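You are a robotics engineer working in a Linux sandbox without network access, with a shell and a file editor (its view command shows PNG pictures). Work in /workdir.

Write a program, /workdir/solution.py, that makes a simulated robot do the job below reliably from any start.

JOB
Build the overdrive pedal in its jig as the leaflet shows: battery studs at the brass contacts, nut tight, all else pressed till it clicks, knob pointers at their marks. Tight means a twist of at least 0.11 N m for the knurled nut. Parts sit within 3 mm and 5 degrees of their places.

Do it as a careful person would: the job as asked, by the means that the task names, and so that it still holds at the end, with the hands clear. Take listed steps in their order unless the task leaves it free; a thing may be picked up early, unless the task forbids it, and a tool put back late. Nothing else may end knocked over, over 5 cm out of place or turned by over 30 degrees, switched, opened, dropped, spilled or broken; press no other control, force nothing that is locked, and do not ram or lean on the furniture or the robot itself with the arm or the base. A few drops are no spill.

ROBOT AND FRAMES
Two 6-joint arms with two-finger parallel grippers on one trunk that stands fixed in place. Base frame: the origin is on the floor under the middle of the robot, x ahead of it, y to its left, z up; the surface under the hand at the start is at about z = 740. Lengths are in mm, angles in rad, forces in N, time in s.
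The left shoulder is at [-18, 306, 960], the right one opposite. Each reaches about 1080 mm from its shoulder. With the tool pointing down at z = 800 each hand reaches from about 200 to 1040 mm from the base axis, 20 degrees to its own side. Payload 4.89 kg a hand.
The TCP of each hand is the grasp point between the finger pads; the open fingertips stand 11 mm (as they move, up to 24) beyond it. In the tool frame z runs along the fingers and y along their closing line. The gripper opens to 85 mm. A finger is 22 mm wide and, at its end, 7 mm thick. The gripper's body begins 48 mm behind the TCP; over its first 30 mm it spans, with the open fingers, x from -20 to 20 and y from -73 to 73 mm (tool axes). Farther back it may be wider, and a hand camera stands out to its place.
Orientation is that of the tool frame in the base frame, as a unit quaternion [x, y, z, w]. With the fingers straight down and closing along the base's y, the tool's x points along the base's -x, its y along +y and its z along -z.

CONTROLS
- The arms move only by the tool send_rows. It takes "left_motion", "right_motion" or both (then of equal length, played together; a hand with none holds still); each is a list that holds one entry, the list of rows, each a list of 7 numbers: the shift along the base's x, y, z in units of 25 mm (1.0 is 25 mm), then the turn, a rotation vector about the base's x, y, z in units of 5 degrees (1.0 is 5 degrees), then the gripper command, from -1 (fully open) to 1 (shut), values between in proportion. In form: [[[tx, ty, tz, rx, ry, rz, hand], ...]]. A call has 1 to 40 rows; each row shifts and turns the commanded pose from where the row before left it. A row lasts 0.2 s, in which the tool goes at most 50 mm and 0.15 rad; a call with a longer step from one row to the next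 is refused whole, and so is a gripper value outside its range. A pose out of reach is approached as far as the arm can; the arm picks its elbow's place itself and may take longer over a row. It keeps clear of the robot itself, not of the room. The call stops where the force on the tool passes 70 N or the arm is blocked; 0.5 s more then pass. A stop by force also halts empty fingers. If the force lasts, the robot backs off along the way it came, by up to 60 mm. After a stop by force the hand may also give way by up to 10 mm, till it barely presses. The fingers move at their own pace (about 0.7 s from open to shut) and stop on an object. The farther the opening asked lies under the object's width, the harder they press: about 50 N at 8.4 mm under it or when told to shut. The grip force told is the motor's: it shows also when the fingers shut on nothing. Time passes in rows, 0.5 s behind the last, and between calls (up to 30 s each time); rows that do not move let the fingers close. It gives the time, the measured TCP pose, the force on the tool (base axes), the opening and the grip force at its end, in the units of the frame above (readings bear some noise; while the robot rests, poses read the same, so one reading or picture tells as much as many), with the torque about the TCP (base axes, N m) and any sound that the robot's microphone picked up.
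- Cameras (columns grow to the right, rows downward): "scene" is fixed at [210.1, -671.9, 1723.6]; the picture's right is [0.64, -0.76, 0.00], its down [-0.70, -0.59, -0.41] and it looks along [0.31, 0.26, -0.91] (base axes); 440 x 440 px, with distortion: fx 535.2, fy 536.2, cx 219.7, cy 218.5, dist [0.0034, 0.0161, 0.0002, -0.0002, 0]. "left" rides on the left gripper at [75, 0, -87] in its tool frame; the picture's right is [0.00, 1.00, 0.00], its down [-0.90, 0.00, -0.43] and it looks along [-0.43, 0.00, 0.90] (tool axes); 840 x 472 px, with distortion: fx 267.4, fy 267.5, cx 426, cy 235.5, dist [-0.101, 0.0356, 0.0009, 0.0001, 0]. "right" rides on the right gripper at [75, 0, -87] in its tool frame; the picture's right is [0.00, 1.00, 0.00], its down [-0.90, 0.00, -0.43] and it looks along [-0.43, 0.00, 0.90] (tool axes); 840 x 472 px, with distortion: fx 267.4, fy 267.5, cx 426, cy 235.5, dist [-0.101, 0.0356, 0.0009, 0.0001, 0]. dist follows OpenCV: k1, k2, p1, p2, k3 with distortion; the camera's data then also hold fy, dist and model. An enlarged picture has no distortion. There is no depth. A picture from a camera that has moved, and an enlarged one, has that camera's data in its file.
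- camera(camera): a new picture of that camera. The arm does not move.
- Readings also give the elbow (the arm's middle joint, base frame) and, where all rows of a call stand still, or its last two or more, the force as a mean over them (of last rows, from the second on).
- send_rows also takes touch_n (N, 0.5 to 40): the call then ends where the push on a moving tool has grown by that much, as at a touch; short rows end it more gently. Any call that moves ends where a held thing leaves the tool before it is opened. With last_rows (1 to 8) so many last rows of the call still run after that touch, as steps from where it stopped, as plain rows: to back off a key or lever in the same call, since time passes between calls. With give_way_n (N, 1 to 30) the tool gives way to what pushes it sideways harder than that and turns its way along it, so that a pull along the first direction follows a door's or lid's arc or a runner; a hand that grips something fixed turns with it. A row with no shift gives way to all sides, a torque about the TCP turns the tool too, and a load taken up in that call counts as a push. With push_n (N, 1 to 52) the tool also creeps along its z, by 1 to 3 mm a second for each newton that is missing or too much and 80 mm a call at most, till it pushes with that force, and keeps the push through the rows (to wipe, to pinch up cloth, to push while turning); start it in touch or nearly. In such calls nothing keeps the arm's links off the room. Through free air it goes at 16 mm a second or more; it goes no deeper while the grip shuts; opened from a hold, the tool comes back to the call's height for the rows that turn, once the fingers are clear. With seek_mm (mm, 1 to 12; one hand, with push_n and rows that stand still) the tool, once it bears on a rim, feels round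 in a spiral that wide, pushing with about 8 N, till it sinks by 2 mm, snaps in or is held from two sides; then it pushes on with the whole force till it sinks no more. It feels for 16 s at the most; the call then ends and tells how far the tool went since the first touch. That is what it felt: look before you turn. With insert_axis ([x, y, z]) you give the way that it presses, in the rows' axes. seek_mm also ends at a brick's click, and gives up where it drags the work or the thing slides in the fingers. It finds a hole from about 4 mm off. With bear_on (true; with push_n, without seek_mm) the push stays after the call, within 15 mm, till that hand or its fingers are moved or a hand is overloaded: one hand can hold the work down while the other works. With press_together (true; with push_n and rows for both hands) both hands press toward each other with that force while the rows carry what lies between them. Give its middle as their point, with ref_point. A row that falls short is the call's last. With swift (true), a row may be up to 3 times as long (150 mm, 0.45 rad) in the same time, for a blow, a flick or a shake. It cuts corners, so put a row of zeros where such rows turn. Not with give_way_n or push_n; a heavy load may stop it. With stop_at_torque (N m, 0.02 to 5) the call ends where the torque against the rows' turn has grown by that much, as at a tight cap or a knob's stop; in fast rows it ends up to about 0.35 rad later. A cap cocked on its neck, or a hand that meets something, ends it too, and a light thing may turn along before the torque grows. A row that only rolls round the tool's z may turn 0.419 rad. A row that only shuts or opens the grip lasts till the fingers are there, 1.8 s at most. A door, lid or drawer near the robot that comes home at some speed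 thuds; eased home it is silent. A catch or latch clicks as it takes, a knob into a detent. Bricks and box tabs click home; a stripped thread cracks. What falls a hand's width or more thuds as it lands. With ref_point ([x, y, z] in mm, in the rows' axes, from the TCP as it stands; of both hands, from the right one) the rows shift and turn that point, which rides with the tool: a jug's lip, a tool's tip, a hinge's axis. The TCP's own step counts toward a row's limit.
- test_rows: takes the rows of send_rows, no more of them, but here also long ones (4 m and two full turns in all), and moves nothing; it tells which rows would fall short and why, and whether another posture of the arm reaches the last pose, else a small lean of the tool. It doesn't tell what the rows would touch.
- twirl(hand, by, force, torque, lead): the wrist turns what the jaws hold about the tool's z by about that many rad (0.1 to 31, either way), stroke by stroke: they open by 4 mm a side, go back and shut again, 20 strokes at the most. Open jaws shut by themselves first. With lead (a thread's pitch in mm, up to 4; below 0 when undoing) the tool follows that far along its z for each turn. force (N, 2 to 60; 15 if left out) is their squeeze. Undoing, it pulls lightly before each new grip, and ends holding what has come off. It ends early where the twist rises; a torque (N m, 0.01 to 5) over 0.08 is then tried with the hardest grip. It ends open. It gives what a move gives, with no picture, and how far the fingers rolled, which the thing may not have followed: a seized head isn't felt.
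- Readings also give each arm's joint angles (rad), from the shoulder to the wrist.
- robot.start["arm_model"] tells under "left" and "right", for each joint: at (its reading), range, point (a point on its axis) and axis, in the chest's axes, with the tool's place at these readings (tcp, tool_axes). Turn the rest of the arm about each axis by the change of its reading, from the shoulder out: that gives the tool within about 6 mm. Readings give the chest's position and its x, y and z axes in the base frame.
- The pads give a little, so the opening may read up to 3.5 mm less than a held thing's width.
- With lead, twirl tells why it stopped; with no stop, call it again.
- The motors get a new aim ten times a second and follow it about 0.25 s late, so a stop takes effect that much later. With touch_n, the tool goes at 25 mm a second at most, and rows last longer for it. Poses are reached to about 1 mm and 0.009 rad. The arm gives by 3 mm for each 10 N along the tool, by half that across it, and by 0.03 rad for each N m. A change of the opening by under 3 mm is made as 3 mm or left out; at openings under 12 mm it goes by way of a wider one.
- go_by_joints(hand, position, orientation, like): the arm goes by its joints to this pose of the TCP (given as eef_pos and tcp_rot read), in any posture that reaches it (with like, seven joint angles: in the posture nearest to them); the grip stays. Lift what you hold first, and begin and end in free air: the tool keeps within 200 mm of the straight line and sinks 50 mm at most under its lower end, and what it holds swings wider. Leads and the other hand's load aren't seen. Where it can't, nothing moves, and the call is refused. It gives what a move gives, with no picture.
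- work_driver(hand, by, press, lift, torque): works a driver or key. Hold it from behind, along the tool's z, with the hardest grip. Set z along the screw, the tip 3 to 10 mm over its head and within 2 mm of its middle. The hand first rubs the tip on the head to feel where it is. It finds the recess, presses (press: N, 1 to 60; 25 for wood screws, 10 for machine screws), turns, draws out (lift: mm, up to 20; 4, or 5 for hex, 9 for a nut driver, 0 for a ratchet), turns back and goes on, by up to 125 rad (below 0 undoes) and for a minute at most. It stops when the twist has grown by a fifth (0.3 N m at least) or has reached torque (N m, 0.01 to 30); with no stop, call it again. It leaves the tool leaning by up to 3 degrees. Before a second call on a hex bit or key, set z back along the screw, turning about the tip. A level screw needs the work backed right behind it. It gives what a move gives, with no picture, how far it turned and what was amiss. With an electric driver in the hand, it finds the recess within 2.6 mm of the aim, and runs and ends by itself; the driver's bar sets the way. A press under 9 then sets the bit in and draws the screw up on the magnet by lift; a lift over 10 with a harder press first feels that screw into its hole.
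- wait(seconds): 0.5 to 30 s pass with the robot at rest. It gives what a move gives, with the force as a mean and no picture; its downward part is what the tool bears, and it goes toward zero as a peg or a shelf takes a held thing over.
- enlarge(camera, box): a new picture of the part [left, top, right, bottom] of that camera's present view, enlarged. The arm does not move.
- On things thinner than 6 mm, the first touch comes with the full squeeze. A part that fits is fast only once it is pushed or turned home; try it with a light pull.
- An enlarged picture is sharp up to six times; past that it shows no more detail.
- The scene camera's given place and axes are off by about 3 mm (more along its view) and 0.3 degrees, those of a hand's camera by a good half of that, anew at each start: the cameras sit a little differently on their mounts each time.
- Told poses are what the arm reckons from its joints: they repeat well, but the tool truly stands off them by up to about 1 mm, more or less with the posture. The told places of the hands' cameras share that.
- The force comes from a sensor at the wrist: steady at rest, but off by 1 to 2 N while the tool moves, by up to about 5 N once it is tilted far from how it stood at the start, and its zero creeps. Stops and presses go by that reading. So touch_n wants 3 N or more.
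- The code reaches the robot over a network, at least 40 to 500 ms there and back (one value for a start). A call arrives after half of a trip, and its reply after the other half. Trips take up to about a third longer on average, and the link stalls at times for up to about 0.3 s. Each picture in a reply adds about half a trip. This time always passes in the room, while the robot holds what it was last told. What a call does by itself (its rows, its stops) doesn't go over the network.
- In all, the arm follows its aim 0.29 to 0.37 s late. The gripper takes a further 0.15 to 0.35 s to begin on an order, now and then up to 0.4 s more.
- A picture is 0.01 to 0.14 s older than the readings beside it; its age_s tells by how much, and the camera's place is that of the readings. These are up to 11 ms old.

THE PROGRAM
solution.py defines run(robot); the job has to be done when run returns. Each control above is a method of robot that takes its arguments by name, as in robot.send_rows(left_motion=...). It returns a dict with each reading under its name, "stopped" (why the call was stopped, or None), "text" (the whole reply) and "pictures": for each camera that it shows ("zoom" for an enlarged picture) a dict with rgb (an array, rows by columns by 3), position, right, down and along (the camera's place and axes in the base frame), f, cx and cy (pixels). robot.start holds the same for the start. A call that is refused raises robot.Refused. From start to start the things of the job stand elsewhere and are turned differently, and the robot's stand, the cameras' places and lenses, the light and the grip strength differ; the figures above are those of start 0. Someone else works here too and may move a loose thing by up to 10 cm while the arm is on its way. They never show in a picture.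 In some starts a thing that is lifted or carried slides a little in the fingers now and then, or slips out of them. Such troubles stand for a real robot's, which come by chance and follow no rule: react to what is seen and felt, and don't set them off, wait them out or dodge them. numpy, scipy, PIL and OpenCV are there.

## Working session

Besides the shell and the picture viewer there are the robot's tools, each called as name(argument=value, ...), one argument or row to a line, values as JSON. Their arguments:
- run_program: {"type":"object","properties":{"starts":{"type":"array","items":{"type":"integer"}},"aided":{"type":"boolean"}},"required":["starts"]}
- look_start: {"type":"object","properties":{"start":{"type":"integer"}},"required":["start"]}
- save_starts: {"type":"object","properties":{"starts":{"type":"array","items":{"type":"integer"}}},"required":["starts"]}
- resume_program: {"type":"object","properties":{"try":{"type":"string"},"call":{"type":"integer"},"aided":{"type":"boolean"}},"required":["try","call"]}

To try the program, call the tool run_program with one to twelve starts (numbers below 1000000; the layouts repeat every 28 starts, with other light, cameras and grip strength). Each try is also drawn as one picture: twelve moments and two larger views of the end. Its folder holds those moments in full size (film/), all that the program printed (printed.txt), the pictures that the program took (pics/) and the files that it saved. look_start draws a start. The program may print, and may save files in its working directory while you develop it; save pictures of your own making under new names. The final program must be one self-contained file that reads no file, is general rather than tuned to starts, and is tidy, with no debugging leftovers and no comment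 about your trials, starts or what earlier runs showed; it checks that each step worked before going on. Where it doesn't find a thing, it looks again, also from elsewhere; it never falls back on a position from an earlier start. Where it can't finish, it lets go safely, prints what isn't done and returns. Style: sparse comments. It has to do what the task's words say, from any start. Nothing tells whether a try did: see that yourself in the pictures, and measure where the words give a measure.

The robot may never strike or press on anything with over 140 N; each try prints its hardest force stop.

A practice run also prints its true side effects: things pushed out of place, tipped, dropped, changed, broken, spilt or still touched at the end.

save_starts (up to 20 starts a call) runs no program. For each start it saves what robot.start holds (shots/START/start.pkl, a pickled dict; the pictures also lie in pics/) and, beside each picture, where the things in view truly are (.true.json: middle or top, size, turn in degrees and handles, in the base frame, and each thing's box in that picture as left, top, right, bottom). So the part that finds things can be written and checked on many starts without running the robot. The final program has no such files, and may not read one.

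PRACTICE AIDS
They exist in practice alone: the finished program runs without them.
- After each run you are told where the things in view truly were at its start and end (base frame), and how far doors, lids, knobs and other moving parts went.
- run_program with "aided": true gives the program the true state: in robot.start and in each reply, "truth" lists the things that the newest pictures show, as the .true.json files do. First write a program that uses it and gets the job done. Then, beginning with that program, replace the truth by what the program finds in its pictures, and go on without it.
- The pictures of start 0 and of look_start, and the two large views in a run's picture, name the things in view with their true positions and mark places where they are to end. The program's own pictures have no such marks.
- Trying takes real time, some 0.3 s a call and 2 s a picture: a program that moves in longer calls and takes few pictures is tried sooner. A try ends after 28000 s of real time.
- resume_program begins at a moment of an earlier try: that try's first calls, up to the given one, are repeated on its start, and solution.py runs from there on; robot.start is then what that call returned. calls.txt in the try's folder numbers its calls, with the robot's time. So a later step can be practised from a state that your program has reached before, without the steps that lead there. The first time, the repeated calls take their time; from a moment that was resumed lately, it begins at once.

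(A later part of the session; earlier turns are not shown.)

run_program(
  starts=[1,7,13,23],
  aided=true,
)

```text
start 1: the program ran to its end; ended at 509 s after 338 calls; force stops 0; side effects: none; picture: runs/017_start1/film.png
truly, at the start (base frame, mm): block battery middle [407.0, -189.0, 759.0], turned 147.0 degrees; circuit board middle [343.0, -176.0, 772.0], turned -178.0 degrees; amplifier chip middle [539.0, -538.0, 755.0], turned 167.0 degrees; pedal cover middle [347.0, -365.0, 765.0], turned 12.0 degrees; knurled nut middle [340.0, -676.0, 755.0], turned -156.0 degrees; foot switch cap middle [337.0, -797.0, 757.0], turned -113.0 degrees; red knob middle [438.0, -649.0, 759.0], turned 89.0 degrees; yellow knob middle [475.0, -723.0, 759.0], turned 177.0 degrees; blue knob middle [552.0, -688.0, 759.0], turned -91.0 degrees; pedal base plate middle [466.0, -471.0, 760.0], turned -90.0 degrees; pedal kit board middle [446.0, -471.0, 749.0], turned -90.0 degrees; pedal leaflet middle [754.0, -471.0, 873.0], turned -80.0 degrees; yellow kids t-shirt middle [662.0, -23.0, 767.0], its own corners (two of the hem, then the upper outer ends) [[593.0, -7.0, 741.0], [728.0, 87.0, 747.0], [738.0, -49.0, 742.0], [660.0, -36.0, 741.0]], the middle of its top edge [724.0, -51.0, 746.0], 20% lying open
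truly, at the end (base frame, mm): block battery middle [424.0, -472.0, 764.0], turned -90.0 degrees; circuit board middle [481.0, -472.0, 785.0], turned -90.0 degrees; amplifier chip middle [468.0, -472.0, 773.0], turned 90.0 degrees; pedal cover middle [467.0, -472.0, 770.0], turned -90.0 degrees; knurled nut middle [449.0, -472.0, 789.0], turned -121.0 degrees; foot switch cap middle [449.0, -472.0, 804.0], turned -78.0 degrees; red knob middle [513.0, -457.0, 794.0], turned -91.0 degrees; yellow knob middle [487.0, -472.0, 794.0], turned -90.0 degrees; blue knob middle [513.0, -487.0, 794.0], turned -90.0 degrees; pedal base plate middle [467.0, -472.0, 760.0], turned -90.0 degrees; pedal kit board middle [446.0, -471.0, 749.0], turned -90.0 degrees; pedal leaflet middle [754.0, -471.0, 873.0], turned -80.0 degrees
129 battery: it has slipped in the fingers
509 the pedal is built

start 7: the program ran to its end; ended at 136 s after 86 calls; force stops 0; side effects: none; picture: runs/017_start7/film.png
truly, at the start (base frame, mm): block battery middle [444.0, -220.0, 759.0], turned 81.0 degrees; circuit board middle [348.0, -330.0, 772.0], turned 1.0 degrees; amplifier chip middle [517.0, -401.0, 755.0], turned -166.0 degrees; pedal cover middle [493.0, -637.0, 765.0], turned -67.0 degrees; knurled nut middle [358.0, -694.0, 755.0], turned -84.0 degrees; foot switch cap middle [544.0, -773.0, 757.0], turned -83.0 degrees; red knob middle [484.0, -738.0, 759.0], turned 178.0 degrees; yellow knob middle [460.0, -810.0, 759.0], turned 61.0 degrees; blue knob middle [552.0, -731.0, 759.0], turned -125.0 degrees; pedal base plate middle [466.0, -521.0, 760.0], turned -90.0 degrees; pedal kit board middle [446.0, -521.0, 749.0], turned -90.0 degrees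; yellow kids t-shirt middle [662.0, -73.0, 767.0], its own corners (two of the hem, then the upper outer ends) [[593.0, -57.0, 741.0], [728.0, 37.0, 747.0], [739.0, -99.0, 742.0], [660.0, -86.0, 741.0]], the middle of its top edge [724.0, -101.0, 746.0], 20% lying open; pedal leaflet middle [753.0, -534.0, 873.0], turned -82.0 degrees
truly, at the end (base frame, mm): block battery middle [444.0, -220.0, 759.0], turned 81.0 degrees; circuit board middle [481.0, -521.0, 785.0], turned -90.0 degrees; amplifier chip middle [517.0, -401.0, 755.0], turned -166.0 degrees; pedal cover middle [493.0, -637.0, 765.0], turned -67.0 degrees; knurled nut middle [358.0, -694.0, 755.0], turned -84.0 degrees; foot switch cap middle [544.0, -773.0, 757.0], turned -83.0 degrees; red knob middle [484.0, -738.0, 759.0], turned 178.0 degrees; yellow knob middle [460.0, -810.0, 759.0], turned 61.0 degrees; blue knob middle [552.0, -731.0, 759.0], turned -125.0 degrees; pedal base plate middle [466.0, -521.0, 760.0], turned -90.0 degrees; pedal kit board middle [446.0, -521.0, 749.0], turned -90.0 degrees; pedal leaflet middle [753.0, -534.0, 873.0], turned -82.0 degrees; yellow kids t-shirt middle [662.0, -73.0, 767.0], its own corners (two of the hem, then the upper outer ends) [[593.0, -57.0, 741.0], [728.0, 37.0, 747.0], [739.0, -99.0, 742.0], [660.0, -86.0, 741.0]], the middle of its top edge [724.0, -101.0, 746.0], 20% lying open
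123 chip: it is no longer where it was seen
136 chip: it is no longer where it was seen

start 13: the program ran to its end; ended at 148 s after 81 calls; force stops 0; side effects: od chip is still touched; picture: runs/017_start13/film.png
truly, at the start (base frame, mm): block battery middle [559.0, 28.0, 759.0], turned -13.0 degrees; circuit board middle [683.0, 59.0, 779.0], turned -45.0 degrees; amplifier chip middle [665.0, -117.0, 755.0], turned 24.0 degrees; pedal cover middle [774.0, -163.0, 765.0], turned 155.0 degrees; knurled nut middle [863.0, -273.0, 755.0], turned -175.0 degrees; foot switch cap middle [1028.0, -219.0, 757.0], turned 68.0 degrees; red knob middle [866.0, -86.0, 759.0], turned 66.0 degrees; yellow knob middle [924.0, -254.0, 759.0], turned 52.0 degrees; blue knob middle [991.0, -123.0, 759.0], turned 137.0 degrees; pedal base plate middle [769.0, -39.0, 760.0], turned -45.0 degrees; yellow kids t-shirt middle [591.0, 417.0, 767.0], its own corners (two of the hem, then the upper outer ends) [[531.0, 379.0, 741.0], [559.0, 541.0, 747.0], [663.0, 452.0, 742.0], [599.0, 406.0, 741.0]], the middle of its top edge [654.0, 441.0, 746.0], 20% lying open; pedal kit board middle [754.0, -53.0, 749.0], turned -45.0 degrees
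truly, at the end (base frame, mm): block battery middle [568.0, 36.0, 759.0], turned -13.0 degrees; circuit board middle [790.0, -18.0, 785.0], turned -45.0 degrees; amplifier chip middle [760.0, -48.0, 790.0], turned -45.0 degrees; pedal cover middle [783.0, -154.0, 765.0], turned 155.0 degrees; knurled nut middle [871.0, -264.0, 755.0], turned -175.0 degrees; foot switch cap middle [1037.0, -212.0, 757.0], turned 67.0 degrees; red knob middle [876.0, -77.0, 759.0], turned 66.0 degrees; yellow knob middle [932.0, -246.0, 759.0], turned 52.0 degrees; blue knob middle [1001.0, -115.0, 759.0], turned 137.0 degrees; pedal base plate middle [780.0, -28.0, 760.0], turned -45.0 degrees; pedal kit board middle [765.0, -43.0, 749.0], turned -45.0 degrees; pedal leaflet middle [968.0, 141.0, 873.0], turned -35.0 degrees
110 chip: a move ended early: None
147 chip: it has slipped in the fingers

start 23: the program ran to its end; ended at 354 s after 256 calls; force stops 0; side effects: none; picture: runs/017_start23/film.png
truly, at the start (base frame, mm): block battery middle [523.0, -228.0, 759.0], turned 123.0 degrees; circuit board middle [473.0, -393.0, 772.0], turned -179.0 degrees; amplifier chip middle [378.0, -502.0, 755.0], turned -111.0 degrees; pedal cover middle [458.0, -636.0, 765.0], turned -25.0 degrees; knurled nut middle [436.0, -731.0, 755.0], turned -90.0 degrees; foot switch cap middle [467.0, -785.0, 757.0], turned -116.0 degrees; red knob middle [550.0, -717.0, 759.0], turned -109.0 degrees; yellow knob middle [530.0, -790.0, 759.0], turned 177.0 degrees; blue knob middle [605.0, -721.0, 759.0], turned 160.0 degrees; pedal base plate middle [516.0, -521.0, 760.0], turned -90.0 degrees; pedal kit board middle [496.0, -521.0, 749.0], turned -90.0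 degrees; yellow kids t-shirt middle [712.0, -73.0, 767.0], its own corners (two of the hem, then the upper outer ends) [[643.0, -57.0, 741.0], [778.0, 37.0, 747.0], [789.0, -99.0, 742.0], [710.0, -86.0, 741.0]], the middle of its top edge [774.0, -101.0, 746.0], 20% lying open
truly, at the end (base frame, mm): block battery middle [436.0, -429.0, 759.0], turned 123.0 degrees; circuit board middle [531.0, -521.0, 785.0], turned -90.0 degrees; amplifier chip middle [378.0, -502.0, 755.0], turned -111.0 degrees; pedal cover middle [458.0, -636.0, 765.0], turned -25.0 degrees; knurled nut middle [436.0, -731.0, 755.0], turned -90.0 degrees; foot switch cap middle [467.0, -785.0, 757.0], turned -116.0 degrees; red knob middle [550.0, -717.0, 759.0], turned -109.0 degrees; yellow knob middle [530.0, -790.0, 759.0], turned 177.0 degrees; blue knob middle [605.0, -721.0, 759.0], turned 160.0 degrees; pedal base plate middle [517.0, -521.0, 760.0], turned -90.0 degrees; pedal leaflet middle [803.0, -532.0, 873.0], turned -76.0 degrees; pedal kit board middle [496.0, -521.0, 749.0], turned -90.0 degrees
227 chip: it was not found
345 chip: it was not found
```

```bash
cd /workdir; grep -v enlarge runs/017_start1/log.txt | cut -c1-200 | sed -n 1,175p
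```

```text
> find_jig
   #1 t5.6 l send_rows 19  [328.8, 742.6, 1151.0] lean 0 q6 0.77 F [-0.5, 0.0, 0.3] M -0.00 w 85.2 
   #2 t7.1 r send_rows 4  [373.7, -310.0, 1077.5] lean 10 q6 -0.08 F [0.1, -1.0, -0.1] M 0.02 w 85.2 
   #9 t7.1 r camera  {'camera': 'right'}
      support in find_jig: 0.51 of 1592 at [467.27, -469.61, 751.19] yaw -89.9 tilt 0.1
< find_jig cpu 1.4 [467.27, -469.61, 751.19] yaw -89.9 tilt 0.1
   #10 t10.3 r send_rows 8  [377.0, -629.4, 1078.7] lean 10 q6 -1.04 F [-0.9, -0.9, 0.5] M -0.02 w 85.2 
   #17 t10.3 r camera  {'camera': 'right'}
> calibrate
   #18 t13.9 r send_rows 9  [440.1, -514.1, 843.3] lean 0 q6 -1.64 F [0.1, -0.6, 0.7] M 0.01 w 85.2 
   #20 t16.4 r send_rows 9  [512.7, -468.7, 883.2] lean 0 q6 -0.41 F [-1.1, -0.8, -0.2] M 0.00 w 85.2 
   #22 t19.0 r send_rows 9  [440.0, -424.8, 843.4] lean 0 q6 0.67 F [0.5, -1.2, 0.5] M 0.02 w 85.2 
< calibrate cpu 0.3 [466.22, -470.48, 751.04] yaw -89.9 tilt 0.0 mount [ 0.82 -1.29  0.59]
> locate
< locate cpu 19.5 leaflet [756.75, -472.15, 739.08] yaw -79.9 tilt 0.2
      board [343.5, -175.8, 772.0] yaw -178.1 tilt 0.0 TRUE [343.0, -176.0, 772.0] yaw -178.0 tilt 0
      chip [539.0, -538.2, 755.6] yaw 167.5 tilt 0.0 TRUE [539.0, -538.0, 755.0] yaw 167.0 tilt 0
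      battery [408.3, -189.3, 759.0] yaw 146.5 tilt 0.0 TRUE [407.0, -189.0, 759.0] yaw 147.0 tilt 0
      cover [347.2, -365.1, 764.9] yaw 11.7 tilt 0.0 TRUE [347.0, -365.0, 765.0] yaw 12.0 tilt 0
      nut [339.8, -675.9, 755.8] yaw 171.0 tilt 0.0 TRUE [340.0, -676.0, 755.0] yaw -156.0 tilt 0
      cap [336.7, -795.5, 758.5] yaw 140.5 tilt 0.0 TRUE [337.0, -797.0, 757.0] yaw -113.0 tilt 0
      red knob [437.0, -648.6, 760.3] yaw 90.8 tilt 0.0 TRUE [438.0, -649.0, 759.0] yaw 89.0 tilt 0
      blue knob [551.2, -687.6, 759.0] yaw -27.9 tilt 180.0 TRUE [552.0, -688.0, 759.0] yaw -91.0 tilt 0
      yellow knob [474.3, -722.3, 759.3] yaw -43.8 tilt 180.0 TRUE [475.0, -723.0, 759.0] yaw 177.0 tilt 0
> close_look board
   #24 t41.6 r send_rows 9  [369.3, -274.5, 895.6] lean 0 q6 0.04 F [0.5, -1.1, 0.5] M -0.03 w 85.2 
   #26 t43.4 r send_rows 5  [369.6, -74.3, 895.7] lean 0 q6 0.55 F [0.3, -0.8, 0.3] M 0.01 w 85.2 
      support in close_look: 0.49 of 1023 at [342.3, -161.91, 750.7] yaw -178.3 tilt 0.1
< close_look cpu 1.0 True [342.8, -176.1, 773.3] yaw -178.3 tilt 0.1 TRUE [343.0, -176.0, 772.0] yaw -178.0 tilt 0
> to_seat board
< to_seat cpu 0.5 right w 18 open 28.5 tool [0.0, -17.5, 32.76] yaw -90.0 tilt 180.0 pick lean 0
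> pick board
   #28 t47.9 r send_rows 12  [342.3, -143.7, 828.3] lean 0 q6 1.97 F [-0.3, -0.6, 1.1] M 0.02 w 28.7 
      support in pick: 0.50 of 374 at [342.76, -162.01, 750.7] yaw -178.3 tilt 0.1
   #30 t50.4 r send_rows 9 {'touch_n': 7} [342.4, -144.9, 783.3] lean 0 q6 1.97 F [-0.2, -0.6, 0.9] M 0.00 w 28.7 
   #31 t51.7 r send_rows 1  [342.4, -144.9, 783.2] lean 0 q6 1.97 F [0.0, -0.9, 0.8] M 0.00 w 18.0 
   #32 t53.1 r send_rows 4 {'touch_n': 12} [342.3, -144.8, 803.4] lean 0 q6 1.97 F [-0.8, -0.7, -1.1] M -0.02 w 18.0 
< pick cpu 0.1 [-16.97, 0.02, 32.67] yaw -90.0 tilt 179.8
> lower
   #33 t56.6 r send_rows 13  [449.4, -405.3, 846.6] lean 0 q6 -0.31 F [-0.3, -1.6, -0.3] M -0.01 w 18.0 
> sight_held
      support in sight_held: 0.45 of 120 at [465.97, -405.61, 814.0] yaw -90.1 tilt 0.0
      support in sight_held: 0.48 of 117 at [466.11, -405.56, 809.79] yaw -90.2 tilt 6.3
< sight_held cpu 0.2 True [-16.21, -0.07, 32.67] yaw -89.9 tilt 179.8 centre [ 479.9 -405.4  836.5] TRUE [481.0, -406.0, 836.0] yaw -90.0 tilt 0
> sight_plate
< sight_plate cpu 0.0 [466.05, -470.78, 750.97] yaw -89.9 tilt 0.0
   #36 t58.2 r send_rows 3  [449.9, -470.4, 805.3] lean 0 q6 -0.47 F [0.0, -0.3, -0.1] M 0.02 w 18.0 
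   #37 t59.8 r send_rows 5 {'touch_n': 6} [449.6, -470.5, 799.7] lean 0 q6 -0.48 F [0.5, -1.1, -0.3] M -0.02 w 18.0 stopped in row 5 (right hand): TOUCH
   #38 t61.2 r send_rows 4 {'push_n': 8} [449.9, -470.5, 795.9] lean 0 q6 -0.48 F [-4.4, 1.0, 14.9] M 0.08 w 18.0 
< lower cpu 0.3 [-0.22, 0.25, 0.36] yaw -0.2 tilt 0.1
   #39 t62.7 r send_rows 4 {'push_n': 10} [449.6, -470.6, 795.8] lean 1 q6 -0.48 F [0.2, -0.9, 5.5] M 0.02 w 18.0 
   #40 t64.1 r send_rows 4 {'push_n': 2} [449.8, -470.7, 796.1] lean 0 q6 -0.48 F [0.5, 0.0, 1.0] M 0.00 w 18.0 
   #41 t65.3 r send_rows 1  [449.8, -470.7, 796.1] lean 0 q6 -0.48 F [0.5, 0.0, -0.1] M 0.01 w 26.9 
   #42 t67.8 r send_rows 9 {'touch_n': 12} [448.9, -470.5, 840.7] lean 0 q6 -0.48 F [-0.4, -1.0, -0.3] M -0.00 w 26.9 
> sits board
> sight_plate
< sight_plate cpu 0.0 [466.5, -470.52, 750.83] yaw -89.9 tilt 0.0
      support in sits: 0.55 of 335 at [466.57, -470.83, 763.94] yaw -90.3 tilt 0.1
< sits cpu 0.1 True TRUE [481.0, -471.0, 786.0] yaw -90.0 tilt 0
> press board
   #45 t68.9 r send_rows 1  [465.6, -470.3, 836.4] lean 0 q6 -0.46 F [-0.2, -0.6, 0.7] M -0.01 w 26.9 
   #46 t72.3 r send_rows 13 {'touch_n': 6} [465.7, -470.6, 789.6] lean 0 q6 -0.47 F [0.1, -0.5, 1.2] M -0.00 w 26.9 stopped in row 13 (right hand): TOUCH
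   #47 t73.7 r send_rows 4 {'push_n': 18} [465.9, -470.3, 788.5] lean 1 q6 -0.47 F [-2.0, 0.0, 16.2] M 0.03 w 27.2 
   #48 t75.2 r send_rows 4 {'push_n': 30} [465.6, -470.5, 787.6] lean 0 q6 -0.47 F [-2.0, 0.8, 28.6] M 0.04 w 27.5 heard: snap
   #49 t76.6 r send_rows 4 {'push_n': 2} [465.5, -470.2, 788.1] lean 0 q6 -0.47 F [0.9, -0.8, 4.0] M -0.00 w 26.9 
   #50 t79.3 r send_rows 10 {'touch_n': 12} [464.6, -470.7, 835.4] lean 0 q6 -0.47 F [-0.3, -0.5, 0.1] M -0.01 w 26.9 
< press cpu 0.1 True
> sits board
> sight_plate
< sight_plate cpu 0.0 [466.81, -470.52, 750.72] yaw -90.0 tilt 0.0
      support in sits: 0.56 of 385 at [466.86, -470.55, 762.62] yaw -90.2 tilt 0.1
< sits cpu 0.1 True TRUE [481.0, -471.0, 785.0] yaw -90.0 tilt 0
> close_look chip
   #53 t80.8 r send_rows 3  [565.3, -436.7, 839.9] lean 0 q6 -0.30 F [-0.1, -0.5, 0.5] M 0.00 w 85.2 
   #55 t82.5 r send_rows 5  [565.2, -637.4, 839.7] lean 0 q6 -0.65 F [-0.4, -0.7, 0.4] M -0.02 w 85.2 
      support in close_look: 0.62 of 332 at [539.06, -537.75, 750.59] yaw 167.7 tilt 0.0
< close_look cpu 0.6 True [539.1, -537.8, 755.1] yaw 167.7 tilt 0.0 TRUE [539.0, -538.0, 755.0] yaw 167.0 tilt 0
> to_seat chip
< to_seat cpu 0.9 right w 20 open 30.5 tool [0.0, 4.4, 27.19] yaw 90.0 tilt 180.0 pick lean 0
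> pick chip
   #57 t86.9 r send_rows 11  [537.6, -542.5, 822.6] lean 0 q6 -1.88 F [-0.5, -0.6, 0.6] M -0.02 w 30.4 
      support in pick: 0.56 of 153 at [539.08, -537.78, 750.59] yaw 167.7 tilt 0.0
   #59 t89.5 r send_rows 9 {'touch_n': 7} [538.1, -542.7, 778.1] lean 0 q6 -1.88 F [0.4, -0.5, 1.2] M 0.03 w 30.4 
   #60 t90.3 r send_rows 1  [538.0, -542.4, 777.2] lean 0 q6 -1.88 F [-0.8, -0.4, 0.8] M -0.01 w 30.4 
   #61 t91.8 r send_rows 1  [538.2, -541.5, 777.2] lean 0 q6 -1.88 F [-0.2, -0.1, 0.4] M 0.01 w 20.1 
   #62 t93.2 r send_rows 4 {'touch_n': 12} [538.1, -541.6, 797.4] lean 0 q6 -1.88 F [-0.1, -0.6, 0.1] M -0.01 w 20.1 
< pick cpu 0.1 [-4.81, 0.09, 26.6] yaw 89.9 tilt 179.8
> lower
   #63 t96.5 r send_rows 13  [462.8, -470.1, 803.1] lean 0 q6 -0.46 F [0.0, -0.6, 1.0] M 0.00 w 20.1 
> sight_held
      support in sight_held: 0.42 of 121 at [467.45, -470.24, 775.87] yaw 90.2 tilt 0.4
      support in sight_held: 0.44 of 121 at [467.88, -470.23, 775.63] yaw 90.1 tilt 1.5
< sight_held cpu 0.1 True [-4.1, 0.04, 26.6] yaw 89.9 tilt 179.8 centre [ 466.8 -470.   781. ] TRUE [467.0, -471.0, 781.0] yaw 90.0 tilt 0
> sight_plate
< sight_plate cpu 0.0 [466.86, -470.34, 750.65] yaw -90.0 tilt 0.0
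   #66 t97.7 r send_rows 1  [463.8, -470.5, 799.8] lean 0 q6 -0.46 F [-0.6, -0.5, 0.2] M 0.01 w 20.1 
   #67 t99.1 r send_rows 4 {'touch_n': 6} [464.2, -470.7, 795.4] lean 0 q6 -0.46 F [-0.1, -0.8, 0.9] M 0.01 w 20.1 stopped in row 4 (right hand): TOUCH
< lower cpu 0.2 [-0.52, -0.2, 1.65] yaw 0.2 tilt 0.4
   #68 t100.6 r send_rows 4 {'push_n': 12} [464.4, -470.7, 795.2] lean 1 q6 -0.46 F [-2.3, 0.0, 11.7] M 0.01 w 20.1 
   #69 t102.0 r send_rows 4 {'push_n': 22} [463.7, -470.3, 794.1] lean 0 q6 -0.46 F [-3.4, 1.0, 19.9] M 0.02 w 20.1 heard: snap
   #70 t103.5 r send_rows 4 {'push_n': 2} [463.6, -470.3, 794.2] lean 0 q6 -0.46 F [1.5, -0.8, 3.4] M 0.01 w 20.1 
   #71 t104.7 r send_rows 1  [462.7, -470.3, 793.1] lean 0 q6 -0.46 F [0.1, -0.8, 1.0] M -0.01 w 28.7 
   #72 t107.2 r send_rows 9 {'touch_n': 12} [462.9, -470.3, 839.3] lean 0 q6 -0.46 F [-0.7, -0.4, 0.1] M 0.01 w 28.7 
> sits chip
> sight_plate
< sight_plate cpu 0.0 [466.65, -470.77, 750.67] yaw -90.1 tilt 0.1
      support in sits: 0.61 of 63 at [467.92, -470.81, 768.28] yaw 90.1 tilt 0.1
< sits cpu 0.1 True TRUE [468.0, -471.0, 773.0] yaw 90.0 tilt 0
> close_look battery
   #75 t109.0 r send_rows 5  [434.4, -287.7, 858.6] lean 0 q6 -0.00 F [0.6, -1.1, -0.1] M -0.00 w 85.2 
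   #77 t110.8 r send_rows 5  [434.2, -87.4, 858.1] lean 0 q6 0.46 F [0.1, -0.9, 0.1] M -0.01 w 85.2 
      support in close_look: 0.59 of 298 at [407.58, -189.43, 750.85] yaw 146.3 tilt 0.0
< close_look cpu 0.5 True [407.6, -189.4, 759.5] yaw 146.3 tilt 0.0 TRUE [407.0, -189.0, 759.0] yaw 147.0 tilt 0
> to_seat battery
< to_seat cpu 0.7 right w 46 open 56.5 tool [1.0, 0.0, 32.35] yaw 90.0 tilt 180.0 pick lean 0
> pick battery
   #79 t114.2 r send_rows 8  [407.3, -189.2, 828.4] lean 0 q6 -0.72 F [0.2, -0.3, 0.6] M 0.00 w 56.4 
      support in pick: 0.61 of 138 at [407.51, -189.61, 750.82] yaw 146.4 tilt 0.0
   #81 t117.0 r send_rows 10 {'touch_n': 7} [407.4, -189.6, 783.5] lean 0 q6 -0.72 F [0.5, -0.4, 0.6] M -0.01 w 56.4 
   #82 t117.8 r send_rows 1  [406.3, -189.5, 783.5] lean 0 q6 -0.73 F [0.2, -0.1, 0.8] M -0.01 w 56.4 
   #83 t119.9 r send_rows 1  [406.8, -189.7, 784.3] lean 0 q6 -0.73 F [0.2, -1.0, 4.9] M 0.00 w 44.0 
   #84 t121.3 r send_rows 4 {'touch_n': 12} [406.7, -189.3, 803.5] lean 0 q6 -0.73 F [-0.5, -0.4, 0.0] M -0.03 w 44.0 
< pick cpu 0.1 [-0.72, -1.14, 32.68] yaw 90.3 tilt 179.7
> lower
   #85 t128.8 r send_rows 34  [422.6, -470.6, 804.5] lean 0 q6 2.62 F [-0.5, -1.1, 0.6] M 0.01 w 44.0 
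> sight_held
      support in sight_held: 0.41 of 126 at [422.04, -470.35, 771.29] yaw -90.4 tilt 0.2
      support in sight_held: 0.59 of 115 at [420.67, -470.95, 768.67] yaw -89.6 tilt 0.8
< sight_held cpu 0.1 False [-2.08, -0.16, 35.3] yaw 89.9 tilt 179.0 centre [ 420.8 -470.5  777.8] TRUE [422.0, -472.0, 779.0] yaw -90.0 tilt 1
!! battery: it has slipped in the fingers
> recover
   #87 t130.7 r send_rows 5 {'touch_n': 12} [423.5, -470.9, 825.2] lean 0 q6 2.62 F [0.0, -0.1, -0.5] M -0.02 w 44.0 
> put_down
   #88 t138.3 r send_rows 34  [416.0, -563.4, 802.6] lean 1 q6 -1.70 F [0.1, 0.0, 0.6] M 0.02 w 44.0 
   #89 t141.2 r send_rows 10 {'touch_n': 4} [415.8, -562.7, 784.6] lean 1 q6 -1.71 F [0.3, -1.4, 0.6] M 0.01 w 44.0 stopped in row 10 (right hand): TOUCH
   #90 t142.4 r send_rows 1  [415.8, -562.7, 784.6] lean 1 q6 -1.71 F [0.0, -0.7, 0.6] M 0.01 w 54.7 
   #91 t144.8 r send_rows 9 {'touch_n': 12} [416.2, -562.5, 829.4] lean 1 q6 -1.71 F [-0.6, -0.6, 0.4] M -0.00 w 54.7 
< put_down cpu 0.1 [416.7, -561.4, 757.9] yaw 146.2 tilt 0.0
< recover cpu 0.2 
> close_look battery
   #92 t147.1 r send_rows 8  [442.5, -660.0, 857.9] lean 0 q6 -0.87 F [0.0, 0.0, 1.0] M 0.00 w 84.8 
   #94 t148.9 r send_rows 5  [442.4, -459.8, 857.1] lean 0 q6 -0.46 F [-0.3, -0.8, -0.3] M -0.00 w 84.8 
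      support in close_look: 0.52 of 298 at [416.11, -562.8, 750.4] yaw 146.2 tilt 0.0
< close_look cpu 0.5 True [416.1, -562.8, 759.1] yaw 146.2 tilt 0.0 TRUE [415.0, -562.0, 759.0] yaw 146.0 tilt 0
> to_seat battery
< to_seat cpu 0.7 right w 46 open 56.5 tool [1.0, 7.2, 32.35] yaw -90.0 tilt 180.0 pick lean 0
> pick battery
   #96 t154.2 r send_rows 17  [412.5, -569.4, 828.1] lean 0 q6 1.40 F [-0.7, 0.4, 0.6] M 0.00 w 56.8 
      support in pick: 0.63 of 138 at [416.49, -562.54, 750.37] yaw 146.2 tilt 0.1
   #98 t156.9 r send_rows 10 {'touch_n': 7} [412.1, -568.2, 783.2] lean 0 q6 1.40 F [0.6, -0.5, 1.1] M 0.02 w 56.8 
   #99 t158.8 r send_rows 1  [412.1, -568.2, 783.4] lean 0 q6 1.40 F [0.2, -0.8, 0.5] M 0.02 w 45.6 
   #100 t160.2 r send_rows 4 {'touch_n': 12} [411.5, -567.6, 802.8] lean 0 q6 1.40 F [0.1, -0.6, -1.1] M -0.01 w 45.6 
< pick cpu 0.1 [7.06, 0.91, 32.85] yaw -89.8 tilt 179.7
> lower
   #101 t164.9 r send_rows 19  [430.9, -471.4, 804.7] lean 0 q6 -0.50 F [-0.5, -0.5, 0.2] M 0.00 w 45.6 
> sight_held
      support in sight_held: 0.51 of 130 at [423.88, -470.52, 772.19] yaw -90.4 tilt 0.3
      support in sight_held: 0.60 of 129 at [425.5, -470.65, 770.04] yaw -90.4 tilt 1.6
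< sight_held cpu 0.1 True [7.23, 0.89, 32.85] yaw -89.7 tilt 179.7 centre [ 423.7 -470.4  780.5] TRUE [424.0, -472.0, 781.0] yaw -90.0 tilt 0
> sight_plate
< sight_plate cpu 0.0 [466.9, -470.76, 750.64] yaw -90.1 tilt 0.1
   #104 t166.0 r send_rows 1  [430.7, -471.2, 801.9] lean 0 q6 -0.51 F [-0.6, -0.6, -0.1] M -0.00 w 45.6 
   #105 t168.3 r send_rows 7 {'touch_n': 6} [430.1, -470.9, 789.0] lean 0 q6 -0.51 F [0.7, -0.6, 1.4] M 0.01 w 45.6 stopped in row 7 (right hand): TOUCH
< lower cpu 0.2 [0.3, -0.15, 1.09] yaw 0.2 tilt 0.2
   #106 t169.8 r send_rows 4 {'push_n': 8} [430.1, -470.9, 788.9] lean 0 q6 -0.51 F [-0.4, 0.0, 6.6] M -0.01 w 45.6 
   #107 t171.2 r send_rows 4 {'push_n': 2} [430.1, -471.0, 789.1] lean 0 q6 -0.51 F [-0.2, -0.6, 3.5] M -0.00 w 45.6 
   #108 t172.4 r send_rows 1  [430.3, -471.2, 788.0] lean 0 q6 -0.51 F [0.0, -0.3, 0.9] M 0.00 w 54.4 
   #109 t174.9 r send_rows 9 {'touch_n': 12} [430.1, -471.0, 833.6] lean 0 q6 -0.51 F [-0.9, -0.6, -0.4] M 0.01 w 54.4 
> sits battery
> sight_plate
< sight_plate cpu 0.0 [466.67, -470.76, 750.58] yaw -89.9 tilt 0.1
      support in sits: 0.63 of 117 at [422.89, -470.08, 755.89] yaw -89.7 tilt 0.1
< sits cpu 0.1 True TRUE [423.0, -472.0, 764.0] yaw -90.0 tilt 0
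> close_look cover
   #112 t176.4 r send_rows 3  [373.4, -463.6, 907.3] lean 0 q6 -0.58 F [-0.1, -0.8, 0.2] M -0.01 w 85.2 
```

View /workdir/runs/017_start1/film.png

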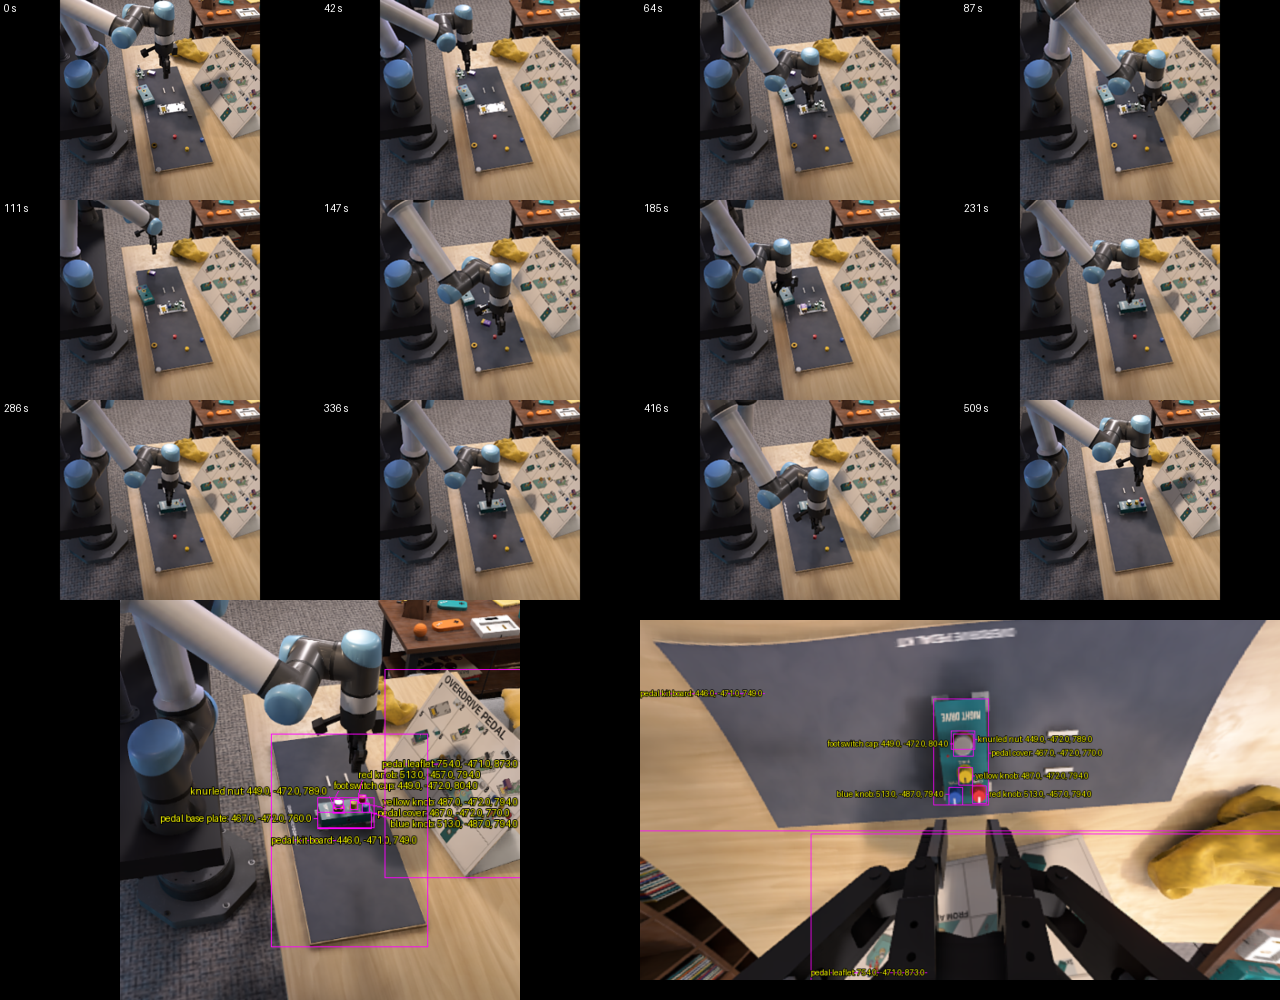

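```bash
cd /workdir && grep -v enlarge runs/017_start1/log.txt | cut -c1-170 | sed -n '175,$p' | grep -v "^> \|support in pick\|support in close" | awk '{print}' | sed -n '1,50p;95,150p'
```

```text
   #112 t176.4 r send_rows 3  [373.4, -463.6, 907.3] lean 0 q6 -0.58 F [-0.1, -0.8, 0.2] M -0.01 w 85.2 
   #114 t178.2 r send_rows 5  [373.4, -262.8, 907.8] lean 0 q6 0.08 F [0.3, -0.8, 0.1] M 0.00 w 85.2 
< close_look cpu 0.8 True [346.8, -364.6, 765.0] yaw 11.6 tilt 0.1 TRUE [347.0, -365.0, 765.0] yaw 12.0 tilt 0
< to_seat cpu 0.5 right w 56 open 66.5 tool [0.0, 0.0, 33.99] yaw 90.0 tilt 180.0 pick lean 0
   #116 t182.3 r send_rows 11  [347.0, -364.6, 830.5] lean 0 q6 1.08 F [0.2, -0.3, -0.3] M 0.01 w 66.5 
   #118 t185.1 r send_rows 10 {'touch_n': 7} [347.1, -364.7, 784.7] lean 0 q6 1.08 F [0.1, -1.1, 0.6] M 0.02 w 66.5 
   #119 t187.2 r send_rows 1  [346.8, -364.6, 785.0] lean 0 q6 1.08 F [-1.0, -0.6, 0.0] M 0.01 w 55.9 
   #120 t188.6 r send_rows 4 {'touch_n': 12} [346.9, -364.5, 804.8] lean 0 q6 1.08 F [0.0, -0.5, -1.5] M -0.00 w 55.9 
< pick cpu 0.1 [-0.12, -0.07, 33.69] yaw 90.0 tilt 179.9
   #121 t192.8 r send_rows 17  [467.3, -536.0, 845.3] lean 0 q6 2.54 F [0.2, -0.6, 0.1] M 0.01 w 55.9 
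      support in sight_held: 0.67 of 243 at [467.79, -536.41, 811.73] yaw -89.8 tilt 0.3
      support in sight_held: 0.68 of 242 at [467.82, -536.43, 811.39] yaw -89.8 tilt 0.5
< sight_held cpu 0.1 True [0.31, -0.05, 33.7] yaw 90.0 tilt 179.9 centre [ 467.7 -536.1  825.6] TRUE [468.0, -536.0, 825.0] yaw -90.0 tilt 0
< sight_plate cpu 0.0 [466.65, -470.67, 750.72] yaw -89.9 tilt 0.2
   #124 t194.7 r send_rows 4  [467.0, -470.2, 842.6] lean 0 q6 2.68 F [-0.6, -0.2, -0.5] M 0.03 w 55.9 
   #125 t195.6 r send_rows 1  [466.7, -471.3, 842.6] lean 0 q6 2.68 F [-0.2, -0.4, -0.4] M 0.00 w 55.9 
   #126 t196.4 r send_rows 1  [466.1, -470.3, 843.3] lean 0 q6 2.68 F [-0.6, -0.5, -0.5] M -0.00 w 55.9 
   #127 t201.7 r send_rows 23 {'touch_n': 6} [466.6, -470.5, 791.0] lean 0 q6 2.68 F [0.2, -0.9, 1.1] M 0.05 w 55.9 stopped in row 23 (right hand): TOUCH
< lower cpu 0.4 [-0.43, 0.42, 2.08] yaw -0.4 tilt 0.3
   #128 t203.2 r send_rows 4 {'push_n': 12} [466.5, -470.6, 790.7] lean 0 q6 2.68 F [0.5, -1.1, 12.8] M 0.03 w 55.9 
   #129 t204.6 r send_rows 4 {'push_n': 22} [466.3, -470.6, 789.4] lean 0 q6 2.68 F [-1.2, 0.5, 19.5] M 0.03 w 55.9 heard: snap
   #130 t206.1 r send_rows 4 {'push_n': 2} [466.3, -470.7, 789.5] lean 0 q6 2.68 F [-0.5, -0.8, 1.1] M 0.04 w 55.9 
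   #131 t207.3 r send_rows 1  [466.1, -470.6, 788.9] lean 0 q6 2.68 F [-0.5, -0.9, 0.5] M 0.02 w 65.3 
   #132 t209.8 r send_rows 9 {'touch_n': 12} [466.2, -470.6, 834.5] lean 0 q6 2.68 F [-0.5, -0.8, -0.1] M -0.00 w 65.3 
< sight_plate cpu 0.0 [466.45, -470.86, 750.72] yaw -90.1 tilt 0.2
      support in sits: 0.64 of 267 at [466.5, -470.89, 756.1] yaw -90.3 tilt 0.2
< sits cpu 0.1 True TRUE [466.0, -471.0, 770.0] yaw -90.0 tilt 0
   #135 t215.7 r send_rows 25  [365.7, -573.4, 842.1] lean 1 q6 -0.88 F [-0.2, -0.5, -0.1] M -0.00 w 85.2 
   #137 t218.3 r send_rows 5  [365.9, -773.3, 841.4] lean 0 q6 -1.15 F [0.3, -0.9, 0.4] M 0.00 w 85.2 
< close_look cpu 0.5 True [340.3, -675.8, 755.4] yaw 39.4 tilt 0.0 TRUE [340.0, -676.0, 755.0] yaw -156.0 tilt 0
< to_seat cpu 1.8 right w 25 open 35.5 tool [0.0, 0.0, 26.0] yaw 111.0 tilt 180.0 pick lean 0
   #139 t223.4 r send_rows 4  [340.8, -676.0, 822.3] lean 0 q6 -0.59 F [-0.2, -1.1, -0.1] M -0.02 w 36.0 
   #141 t226.2 r send_rows 10 {'touch_n': 7} [340.3, -675.3, 776.9] lean 0 q6 -0.59 F [0.1, -0.7, 0.1] M 0.03 w 36.0 
   #142 t227.6 r send_rows 1  [340.3, -675.4, 776.7] lean 0 q6 -0.59 F [-0.1, -1.2, -0.2] M 0.03 w 24.8 
   #143 t229.1 r send_rows 4 {'touch_n': 12} [340.2, -675.5, 797.3] lean 0 q6 -0.59 F [-0.1, -1.2, -0.4] M -0.01 w 24.8 
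< pick cpu 0.1 [-0.22, -0.02, 26.02] yaw 111.2 tilt 179.7
   #144 t231.2 r send_rows 7  [448.4, -470.8, 838.1] lean 0 q6 -0.48 F [-0.3, -1.2, 0.5] M -0.00 w 24.8 
      support in sight_held: 0.77 of 114 at [448.84, -470.82, 811.72] yaw 68.9 tilt 0.6
      support in sight_held: 0.77 of 115 at [448.87, -470.83, 811.74] yaw 68.9 tilt 0.9
< sight_held cpu 0.1 True [0.04, -0.03, 26.02] yaw 111.2 tilt 179.7 centre [ 448.4 -470.7  816.6] TRUE [449.0, -471.0, 817.0] yaw -127.0 tilt 1
< sight_plate cpu 0.0 [466.32, -470.54, 750.83] yaw -90.1 tilt 0.2
   #147 t232.4 r send_rows 1  [449.6, -470.8, 834.4] lean 0 q6 -0.47 F [-0.7, -0.2, 0.1] M 0.02 w 24.8 
   #148 t233.2 r send_rows 1  [448.6, -470.9, 835.4] lean 0 q6 -0.48 F [-0.3, -0.6, -0.1] M 0.00 w 24.8 
   #149 t235.5 r send_rows 11 {'touch_n': 6} [448.9, -470.8, 819.3] lean 0 q6 -0.48 F [0.1, 0.3, 0.5] M 0.01 w 24.8 stopped in row 9 (right hand): TOUCH
< lower cpu 0.2 [-0.04, -0.03, 9.08] yaw -0.0 tilt 0.2
   #150 t237.0 r send_rows 4 {'push_n': 6} [448.9, -470.7, 819.3] lean 0 q6 -0.48 F [-1.7, 0.8, 5.7] M 0.02 w 24.8 
   #151 t238.0 r send_rows 2 {'push_n': 1} [448.9, -470.8, 819.3] lean 0 q6 -0.48 F [-0.3, -0.5, 0.5] M 0.02 w 24.8 
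   #152 t239.3 r send_rows 1  [448.9, -470.8, 819.3] lean 0 q6 -0.48 F [-0.4, -0.5, 0.2] M 0.01 w 33.7 
   #153 t241.3 r send_rows 7  [449.1, -470.6, 819.4] lean 1 q6 -2.90 F [0.1, -0.2, 0.7] M 0.00 w 33.7 
   #154 t242.2 r send_rows 1  [449.0, -471.0, 819.3] lean 1 q6 -2.90 F [-0.3, 0.0, 0.9] M 0.00 w 33.7 
   #199 t318.7 r send_rows 2 {'push_n': 1} [449.8, -471.4, 812.1] lean 0 q6 2.89 F [0.3, -0.9, 0.9] M -0.00 w 24.8 
   #200 t319.9 r send_rows 1  [449.8, -471.4, 812.1] lean 0 q6 2.89 F [-0.2, -0.3, 0.5] M 0.02 w 33.7 
   #201 t323.6 r send_rows 15  [449.5, -470.7, 811.9] lean 0 q6 -2.90 F [0.1, -0.6, 0.6] M 0.00 w 33.7 
   #202 t324.4 r send_rows 1  [448.6, -470.6, 811.9] lean 0 q6 -2.90 F [-0.4, -0.7, 0.8] M 0.01 w 33.7 
   #203 t325.4 r wait  {'seconds': 0.5} [448.7, -470.6, 811.9] lean 0 q6 -2.90 F [0.0, -0.5, 0.8] M 0.01 w 33.7 
   #204 t326.5 r wait  {'seconds': 0.5} [448.7, -470.6, 811.9] lean 0 q6 -2.90 F [0.0, -0.3, 0.8] M 0.00 w 33.7 
   #205 t327.6 r wait  {'seconds': 0.5} [448.7, -470.6, 811.9] lean 0 q6 -2.90 F [-0.1, -0.5, 0.6] M 0.01 w 33.7 
   #206 t329.0 r send_rows 1  [448.7, -470.6, 812.0] lean 0 q6 -2.89 F [0.1, -0.6, 0.8] M 0.01 w 24.8 
   #207 t332.9 r send_rows 12 {'push_n': 6, 'stop_at_torque': 0.12} [448.8, -471.0, 810.7] lean 0 q6 1.80 F [-2.7, -3.3, 6.0] M 0.03 w 24.8 
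   #208 t335.9 r send_rows 12 {'push_n': 6, 'stop_at_torque': 0.08} [448.8, -470.6, 810.4] lean 0 q6 2.90 F [-1.3, -0.6, 5.9] M 0.04 w 24.8 
   #209 t336.9 r send_rows 2 {'push_n': 1} [448.8, -470.6, 810.5] lean 0 q6 2.90 F [-0.3, -0.9, 0.6] M 0.00 w 24.8 
   #210 t338.2 r send_rows 1  [448.8, -470.6, 810.4] lean 0 q6 2.89 F [-0.3, -0.8, 0.2] M 0.01 w 33.7 
   #211 t341.8 r send_rows 15  [449.0, -470.7, 810.7] lean 0 q6 -2.90 F [-0.1, 0.3, -0.3] M -0.01 w 33.7 
   #212 t342.7 r send_rows 1  [448.8, -470.8, 810.5] lean 0 q6 -2.90 F [0.0, -0.3, 0.0] M -0.01 w 33.7 
   #213 t343.7 r wait  {'seconds': 0.5} [448.9, -470.8, 810.6] lean 0 q6 -2.90 F [-0.2, -0.1, 0.2] M -0.00 w 33.7 
   #214 t344.8 r wait  {'seconds': 0.5} [448.8, -470.8, 810.6] lean 0 q6 -2.90 F [-0.3, -0.1, 0.1] M -0.00 w 33.7 
   #215 t345.8 r wait  {'seconds': 0.5} [448.9, -470.8, 810.6] lean 0 q6 -2.90 F [-0.2, -0.2, 0.2] M -0.01 w 33.7 
   #216 t347.1 r send_rows 1  [448.9, -470.8, 810.6] lean 0 q6 -2.90 F [0.1, 0.2, 0.5] M 0.01 w 24.8 
   #217 t351.7 r send_rows 20 {'push_n': 6, 'stop_at_torque': 0.08} [449.5, -470.6, 810.1] lean 0 q6 -0.90 F [1.7, -0.1, 5.9] M -0.03 w 24.5 
   #218 t354.2 r send_rows 20 {'push_n': 6, 'stop_at_torque': 0.08} [449.3, -470.8, 810.0] lean 0 q6 -0.30 F [-0.5, 0.7, 1.8] M -0.13 w 24.5 stopped in row 8 (right hand)
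   #219 t355.3 r wait  {'seconds': 0.5} [449.3, -470.8, 810.0] lean 0 q6 -0.30 F [-0.2, 0.9, 0.7] M -0.11 w 24.5 
   #220 t356.3 r wait  {'seconds': 0.5} [449.3, -470.8, 810.0] lean 0 q6 -0.30 F [-0.3, 1.1, 0.8] M -0.10 w 24.5 
   #221 t357.4 r wait  {'seconds': 0.5} [449.3, -470.8, 810.0] lean 0 q6 -0.30 F [-0.1, 1.2, 0.6] M -0.10 w 24.5 
   #222 t358.2 r send_rows 1 {'push_n': 6} [449.3, -470.8, 809.9] lean 1 q6 -0.27 F [-1.7, 0.6, 5.6] M 0.13 w 24.5 
   #223 t359.3 r wait  {'seconds': 0.5} [449.4, -470.8, 809.9] lean 1 q6 -0.27 F [-1.8, 0.6, 5.8] M 0.11 w 24.5 
   #224 t360.3 r wait  {'seconds': 0.5} [449.4, -470.8, 809.9] lean 1 q6 -0.27 F [-1.3, 0.4, 5.9] M 0.10 w 24.5 
   #225 t361.4 r wait  {'seconds': 0.5} [449.4, -470.8, 809.9] lean 1 q6 -0.27 F [-1.7, 0.6, 5.4] M 0.09 w 24.5 
   #226 t362.2 r send_rows 1 {'push_n': 6} [449.4, -470.8, 809.9] lean 0 q6 -0.24 F [-1.9, 0.3, 5.3] M 0.14 w 24.5 
   #227 t363.3 r wait  {'seconds': 0.5} [449.4, -470.8, 809.9] lean 0 q6 -0.24 F [-1.9, 0.2, 5.3] M 0.13 w 24.5 
   #228 t364.3 r wait  {'seconds': 0.5} [449.5, -470.8, 809.9] lean 0 q6 -0.24 F [-1.5, 0.3, 5.3] M 0.12 w 24.5 
   #229 t365.4 r wait  {'seconds': 0.5} [449.5, -470.9, 809.9] lean 0 q6 -0.24 F [-1.7, 0.2, 5.3] M 0.10 w 24.5 
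   #230 t366.2 r send_rows 1 {'push_n': 6} [449.5, -470.9, 809.9] lean 0 q6 -0.20 F [-2.4, -0.5, 5.8] M 0.18 w 24.5 
   #231 t367.3 r wait  {'seconds': 0.5} [449.5, -470.9, 809.9] lean 0 q6 -0.20 F [-2.6, -0.3, 6.0] M 0.16 w 24.5 
   #232 t368.3 r wait  {'seconds': 0.5} [449.5, -470.9, 809.9] lean 1 q6 -0.20 F [-2.4, -0.2, 6.1] M 0.15 w 24.5 
   #233 t369.4 r wait  {'seconds': 0.5} [449.6, -470.9, 809.9] lean 1 q6 -0.20 F [-2.3, -0.4, 5.8] M 0.14 w 24.5 
   #234 t370.2 r send_rows 1 {'push_n': 6} [449.6, -470.9, 809.9] lean 1 q6 -0.17 F [-1.5, 0.2, 6.4] M 0.18 w 24.5 
   #235 t371.3 r wait  {'seconds': 0.5} [449.6, -470.9, 809.9] lean 1 q6 -0.17 F [-1.8, 0.2, 6.5] M 0.17 w 24.5 
   #236 t372.3 r wait  {'seconds': 0.5} [449.6, -470.9, 809.9] lean 1 q6 -0.17 F [-1.6, 0.3, 6.4] M 0.15 w 24.5 
   #237 t373.4 r wait  {'seconds': 0.5} [449.6, -470.9, 809.9] lean 1 q6 -0.17 F [-1.5, 0.3, 6.3] M 0.14 w 24.5 
   #238 t374.2 r send_rows 1 {'push_n': 6} [449.6, -470.9, 809.9] lean 1 q6 -0.14 F [-2.1, 0.4, 6.3] M 0.24 w 24.5 
   #239 t375.3 r wait  {'seconds': 0.5} [449.6, -470.9, 809.9] lean 1 q6 -0.14 F [-1.9, 0.0, 6.3] M 0.23 w 24.5 
   #240 t376.3 r wait  {'seconds': 0.5} [449.6, -470.9, 809.9] lean 1 q6 -0.14 F [-2.2, 0.5, 6.2] M 0.22 w 24.5 
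   #241 t377.4 r wait  {'seconds': 0.5} [449.6, -470.9, 809.9] lean 1 q6 -0.14 F [-2.1, 0.3, 5.9] M 0.23 w 24.5 
< screw cpu 0.6 None
   #242 t378.8 r send_rows 4 {'push_n': 2} [449.5, -470.9, 809.9] lean 1 q6 -0.13 F [-1.2, -0.4, 3.9] M 0.22 w 24.5 
   #243 t380.1 r send_rows 1  [449.5, -470.9, 809.9] lean 1 q6 -0.13 F [-0.4, -0.6, 0.8] M 0.04 w 33.2 
   #244 t382.5 r send_rows 9 {'touch_n': 12} [449.1, -470.9, 854.7] lean 1 q6 -0.13 F [-0.8, -1.1, 0.1] M -0.01 w 33.2 
< sight_plate cpu 0.0 [466.76, -471.13, 751.13] yaw -90.4 tilt 0.1
      support in sits: 0.73 of 135 at [449.18, -470.9, 784.73] yaw 68.6 tilt 0.2
< sits cpu 0.1 True TRUE [449.0, -471.0, 789.0] yaw -121.0 tilt 0
   #247 t384.6 r send_rows 6  [362.5, -694.2, 842.9] lean 0 q6 -1.07 F [0.1, 0.1, -0.3] M -0.00 w 85.2 
   #249 t386.4 r send_rows 5  [362.3, -894.3, 843.8] lean 0 q6 -1.24 F [-0.4, -0.7, 0.5] M 0.00 w 85.2 
< close_look cpu 0.5 True [337.6, -797.0, 756.7] yaw 105.3 tilt 0.0 TRUE [337.0, -797.0, 757.0] yaw -113.0 tilt 0
< to_seat cpu 1.7 right w 21 open 31.5 tool [0.0, 0.0, 26.15] yaw 40.2 tilt 180.0 pick lean 0
   #251 t390.3 r send_rows 5  [338.1, -797.0, 821.1] lean 1 q6 -0.62 F [-0.6, -1.4, 0.3] M -0.00 w 31.6 
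   #253 t392.9 r send_rows 9 {'touch_n': 7} [337.4, -796.5, 776.8] lean 0 q6 -0.62 F [-0.7, -0.4, 1.3] M 0.03 w 31.6 
```

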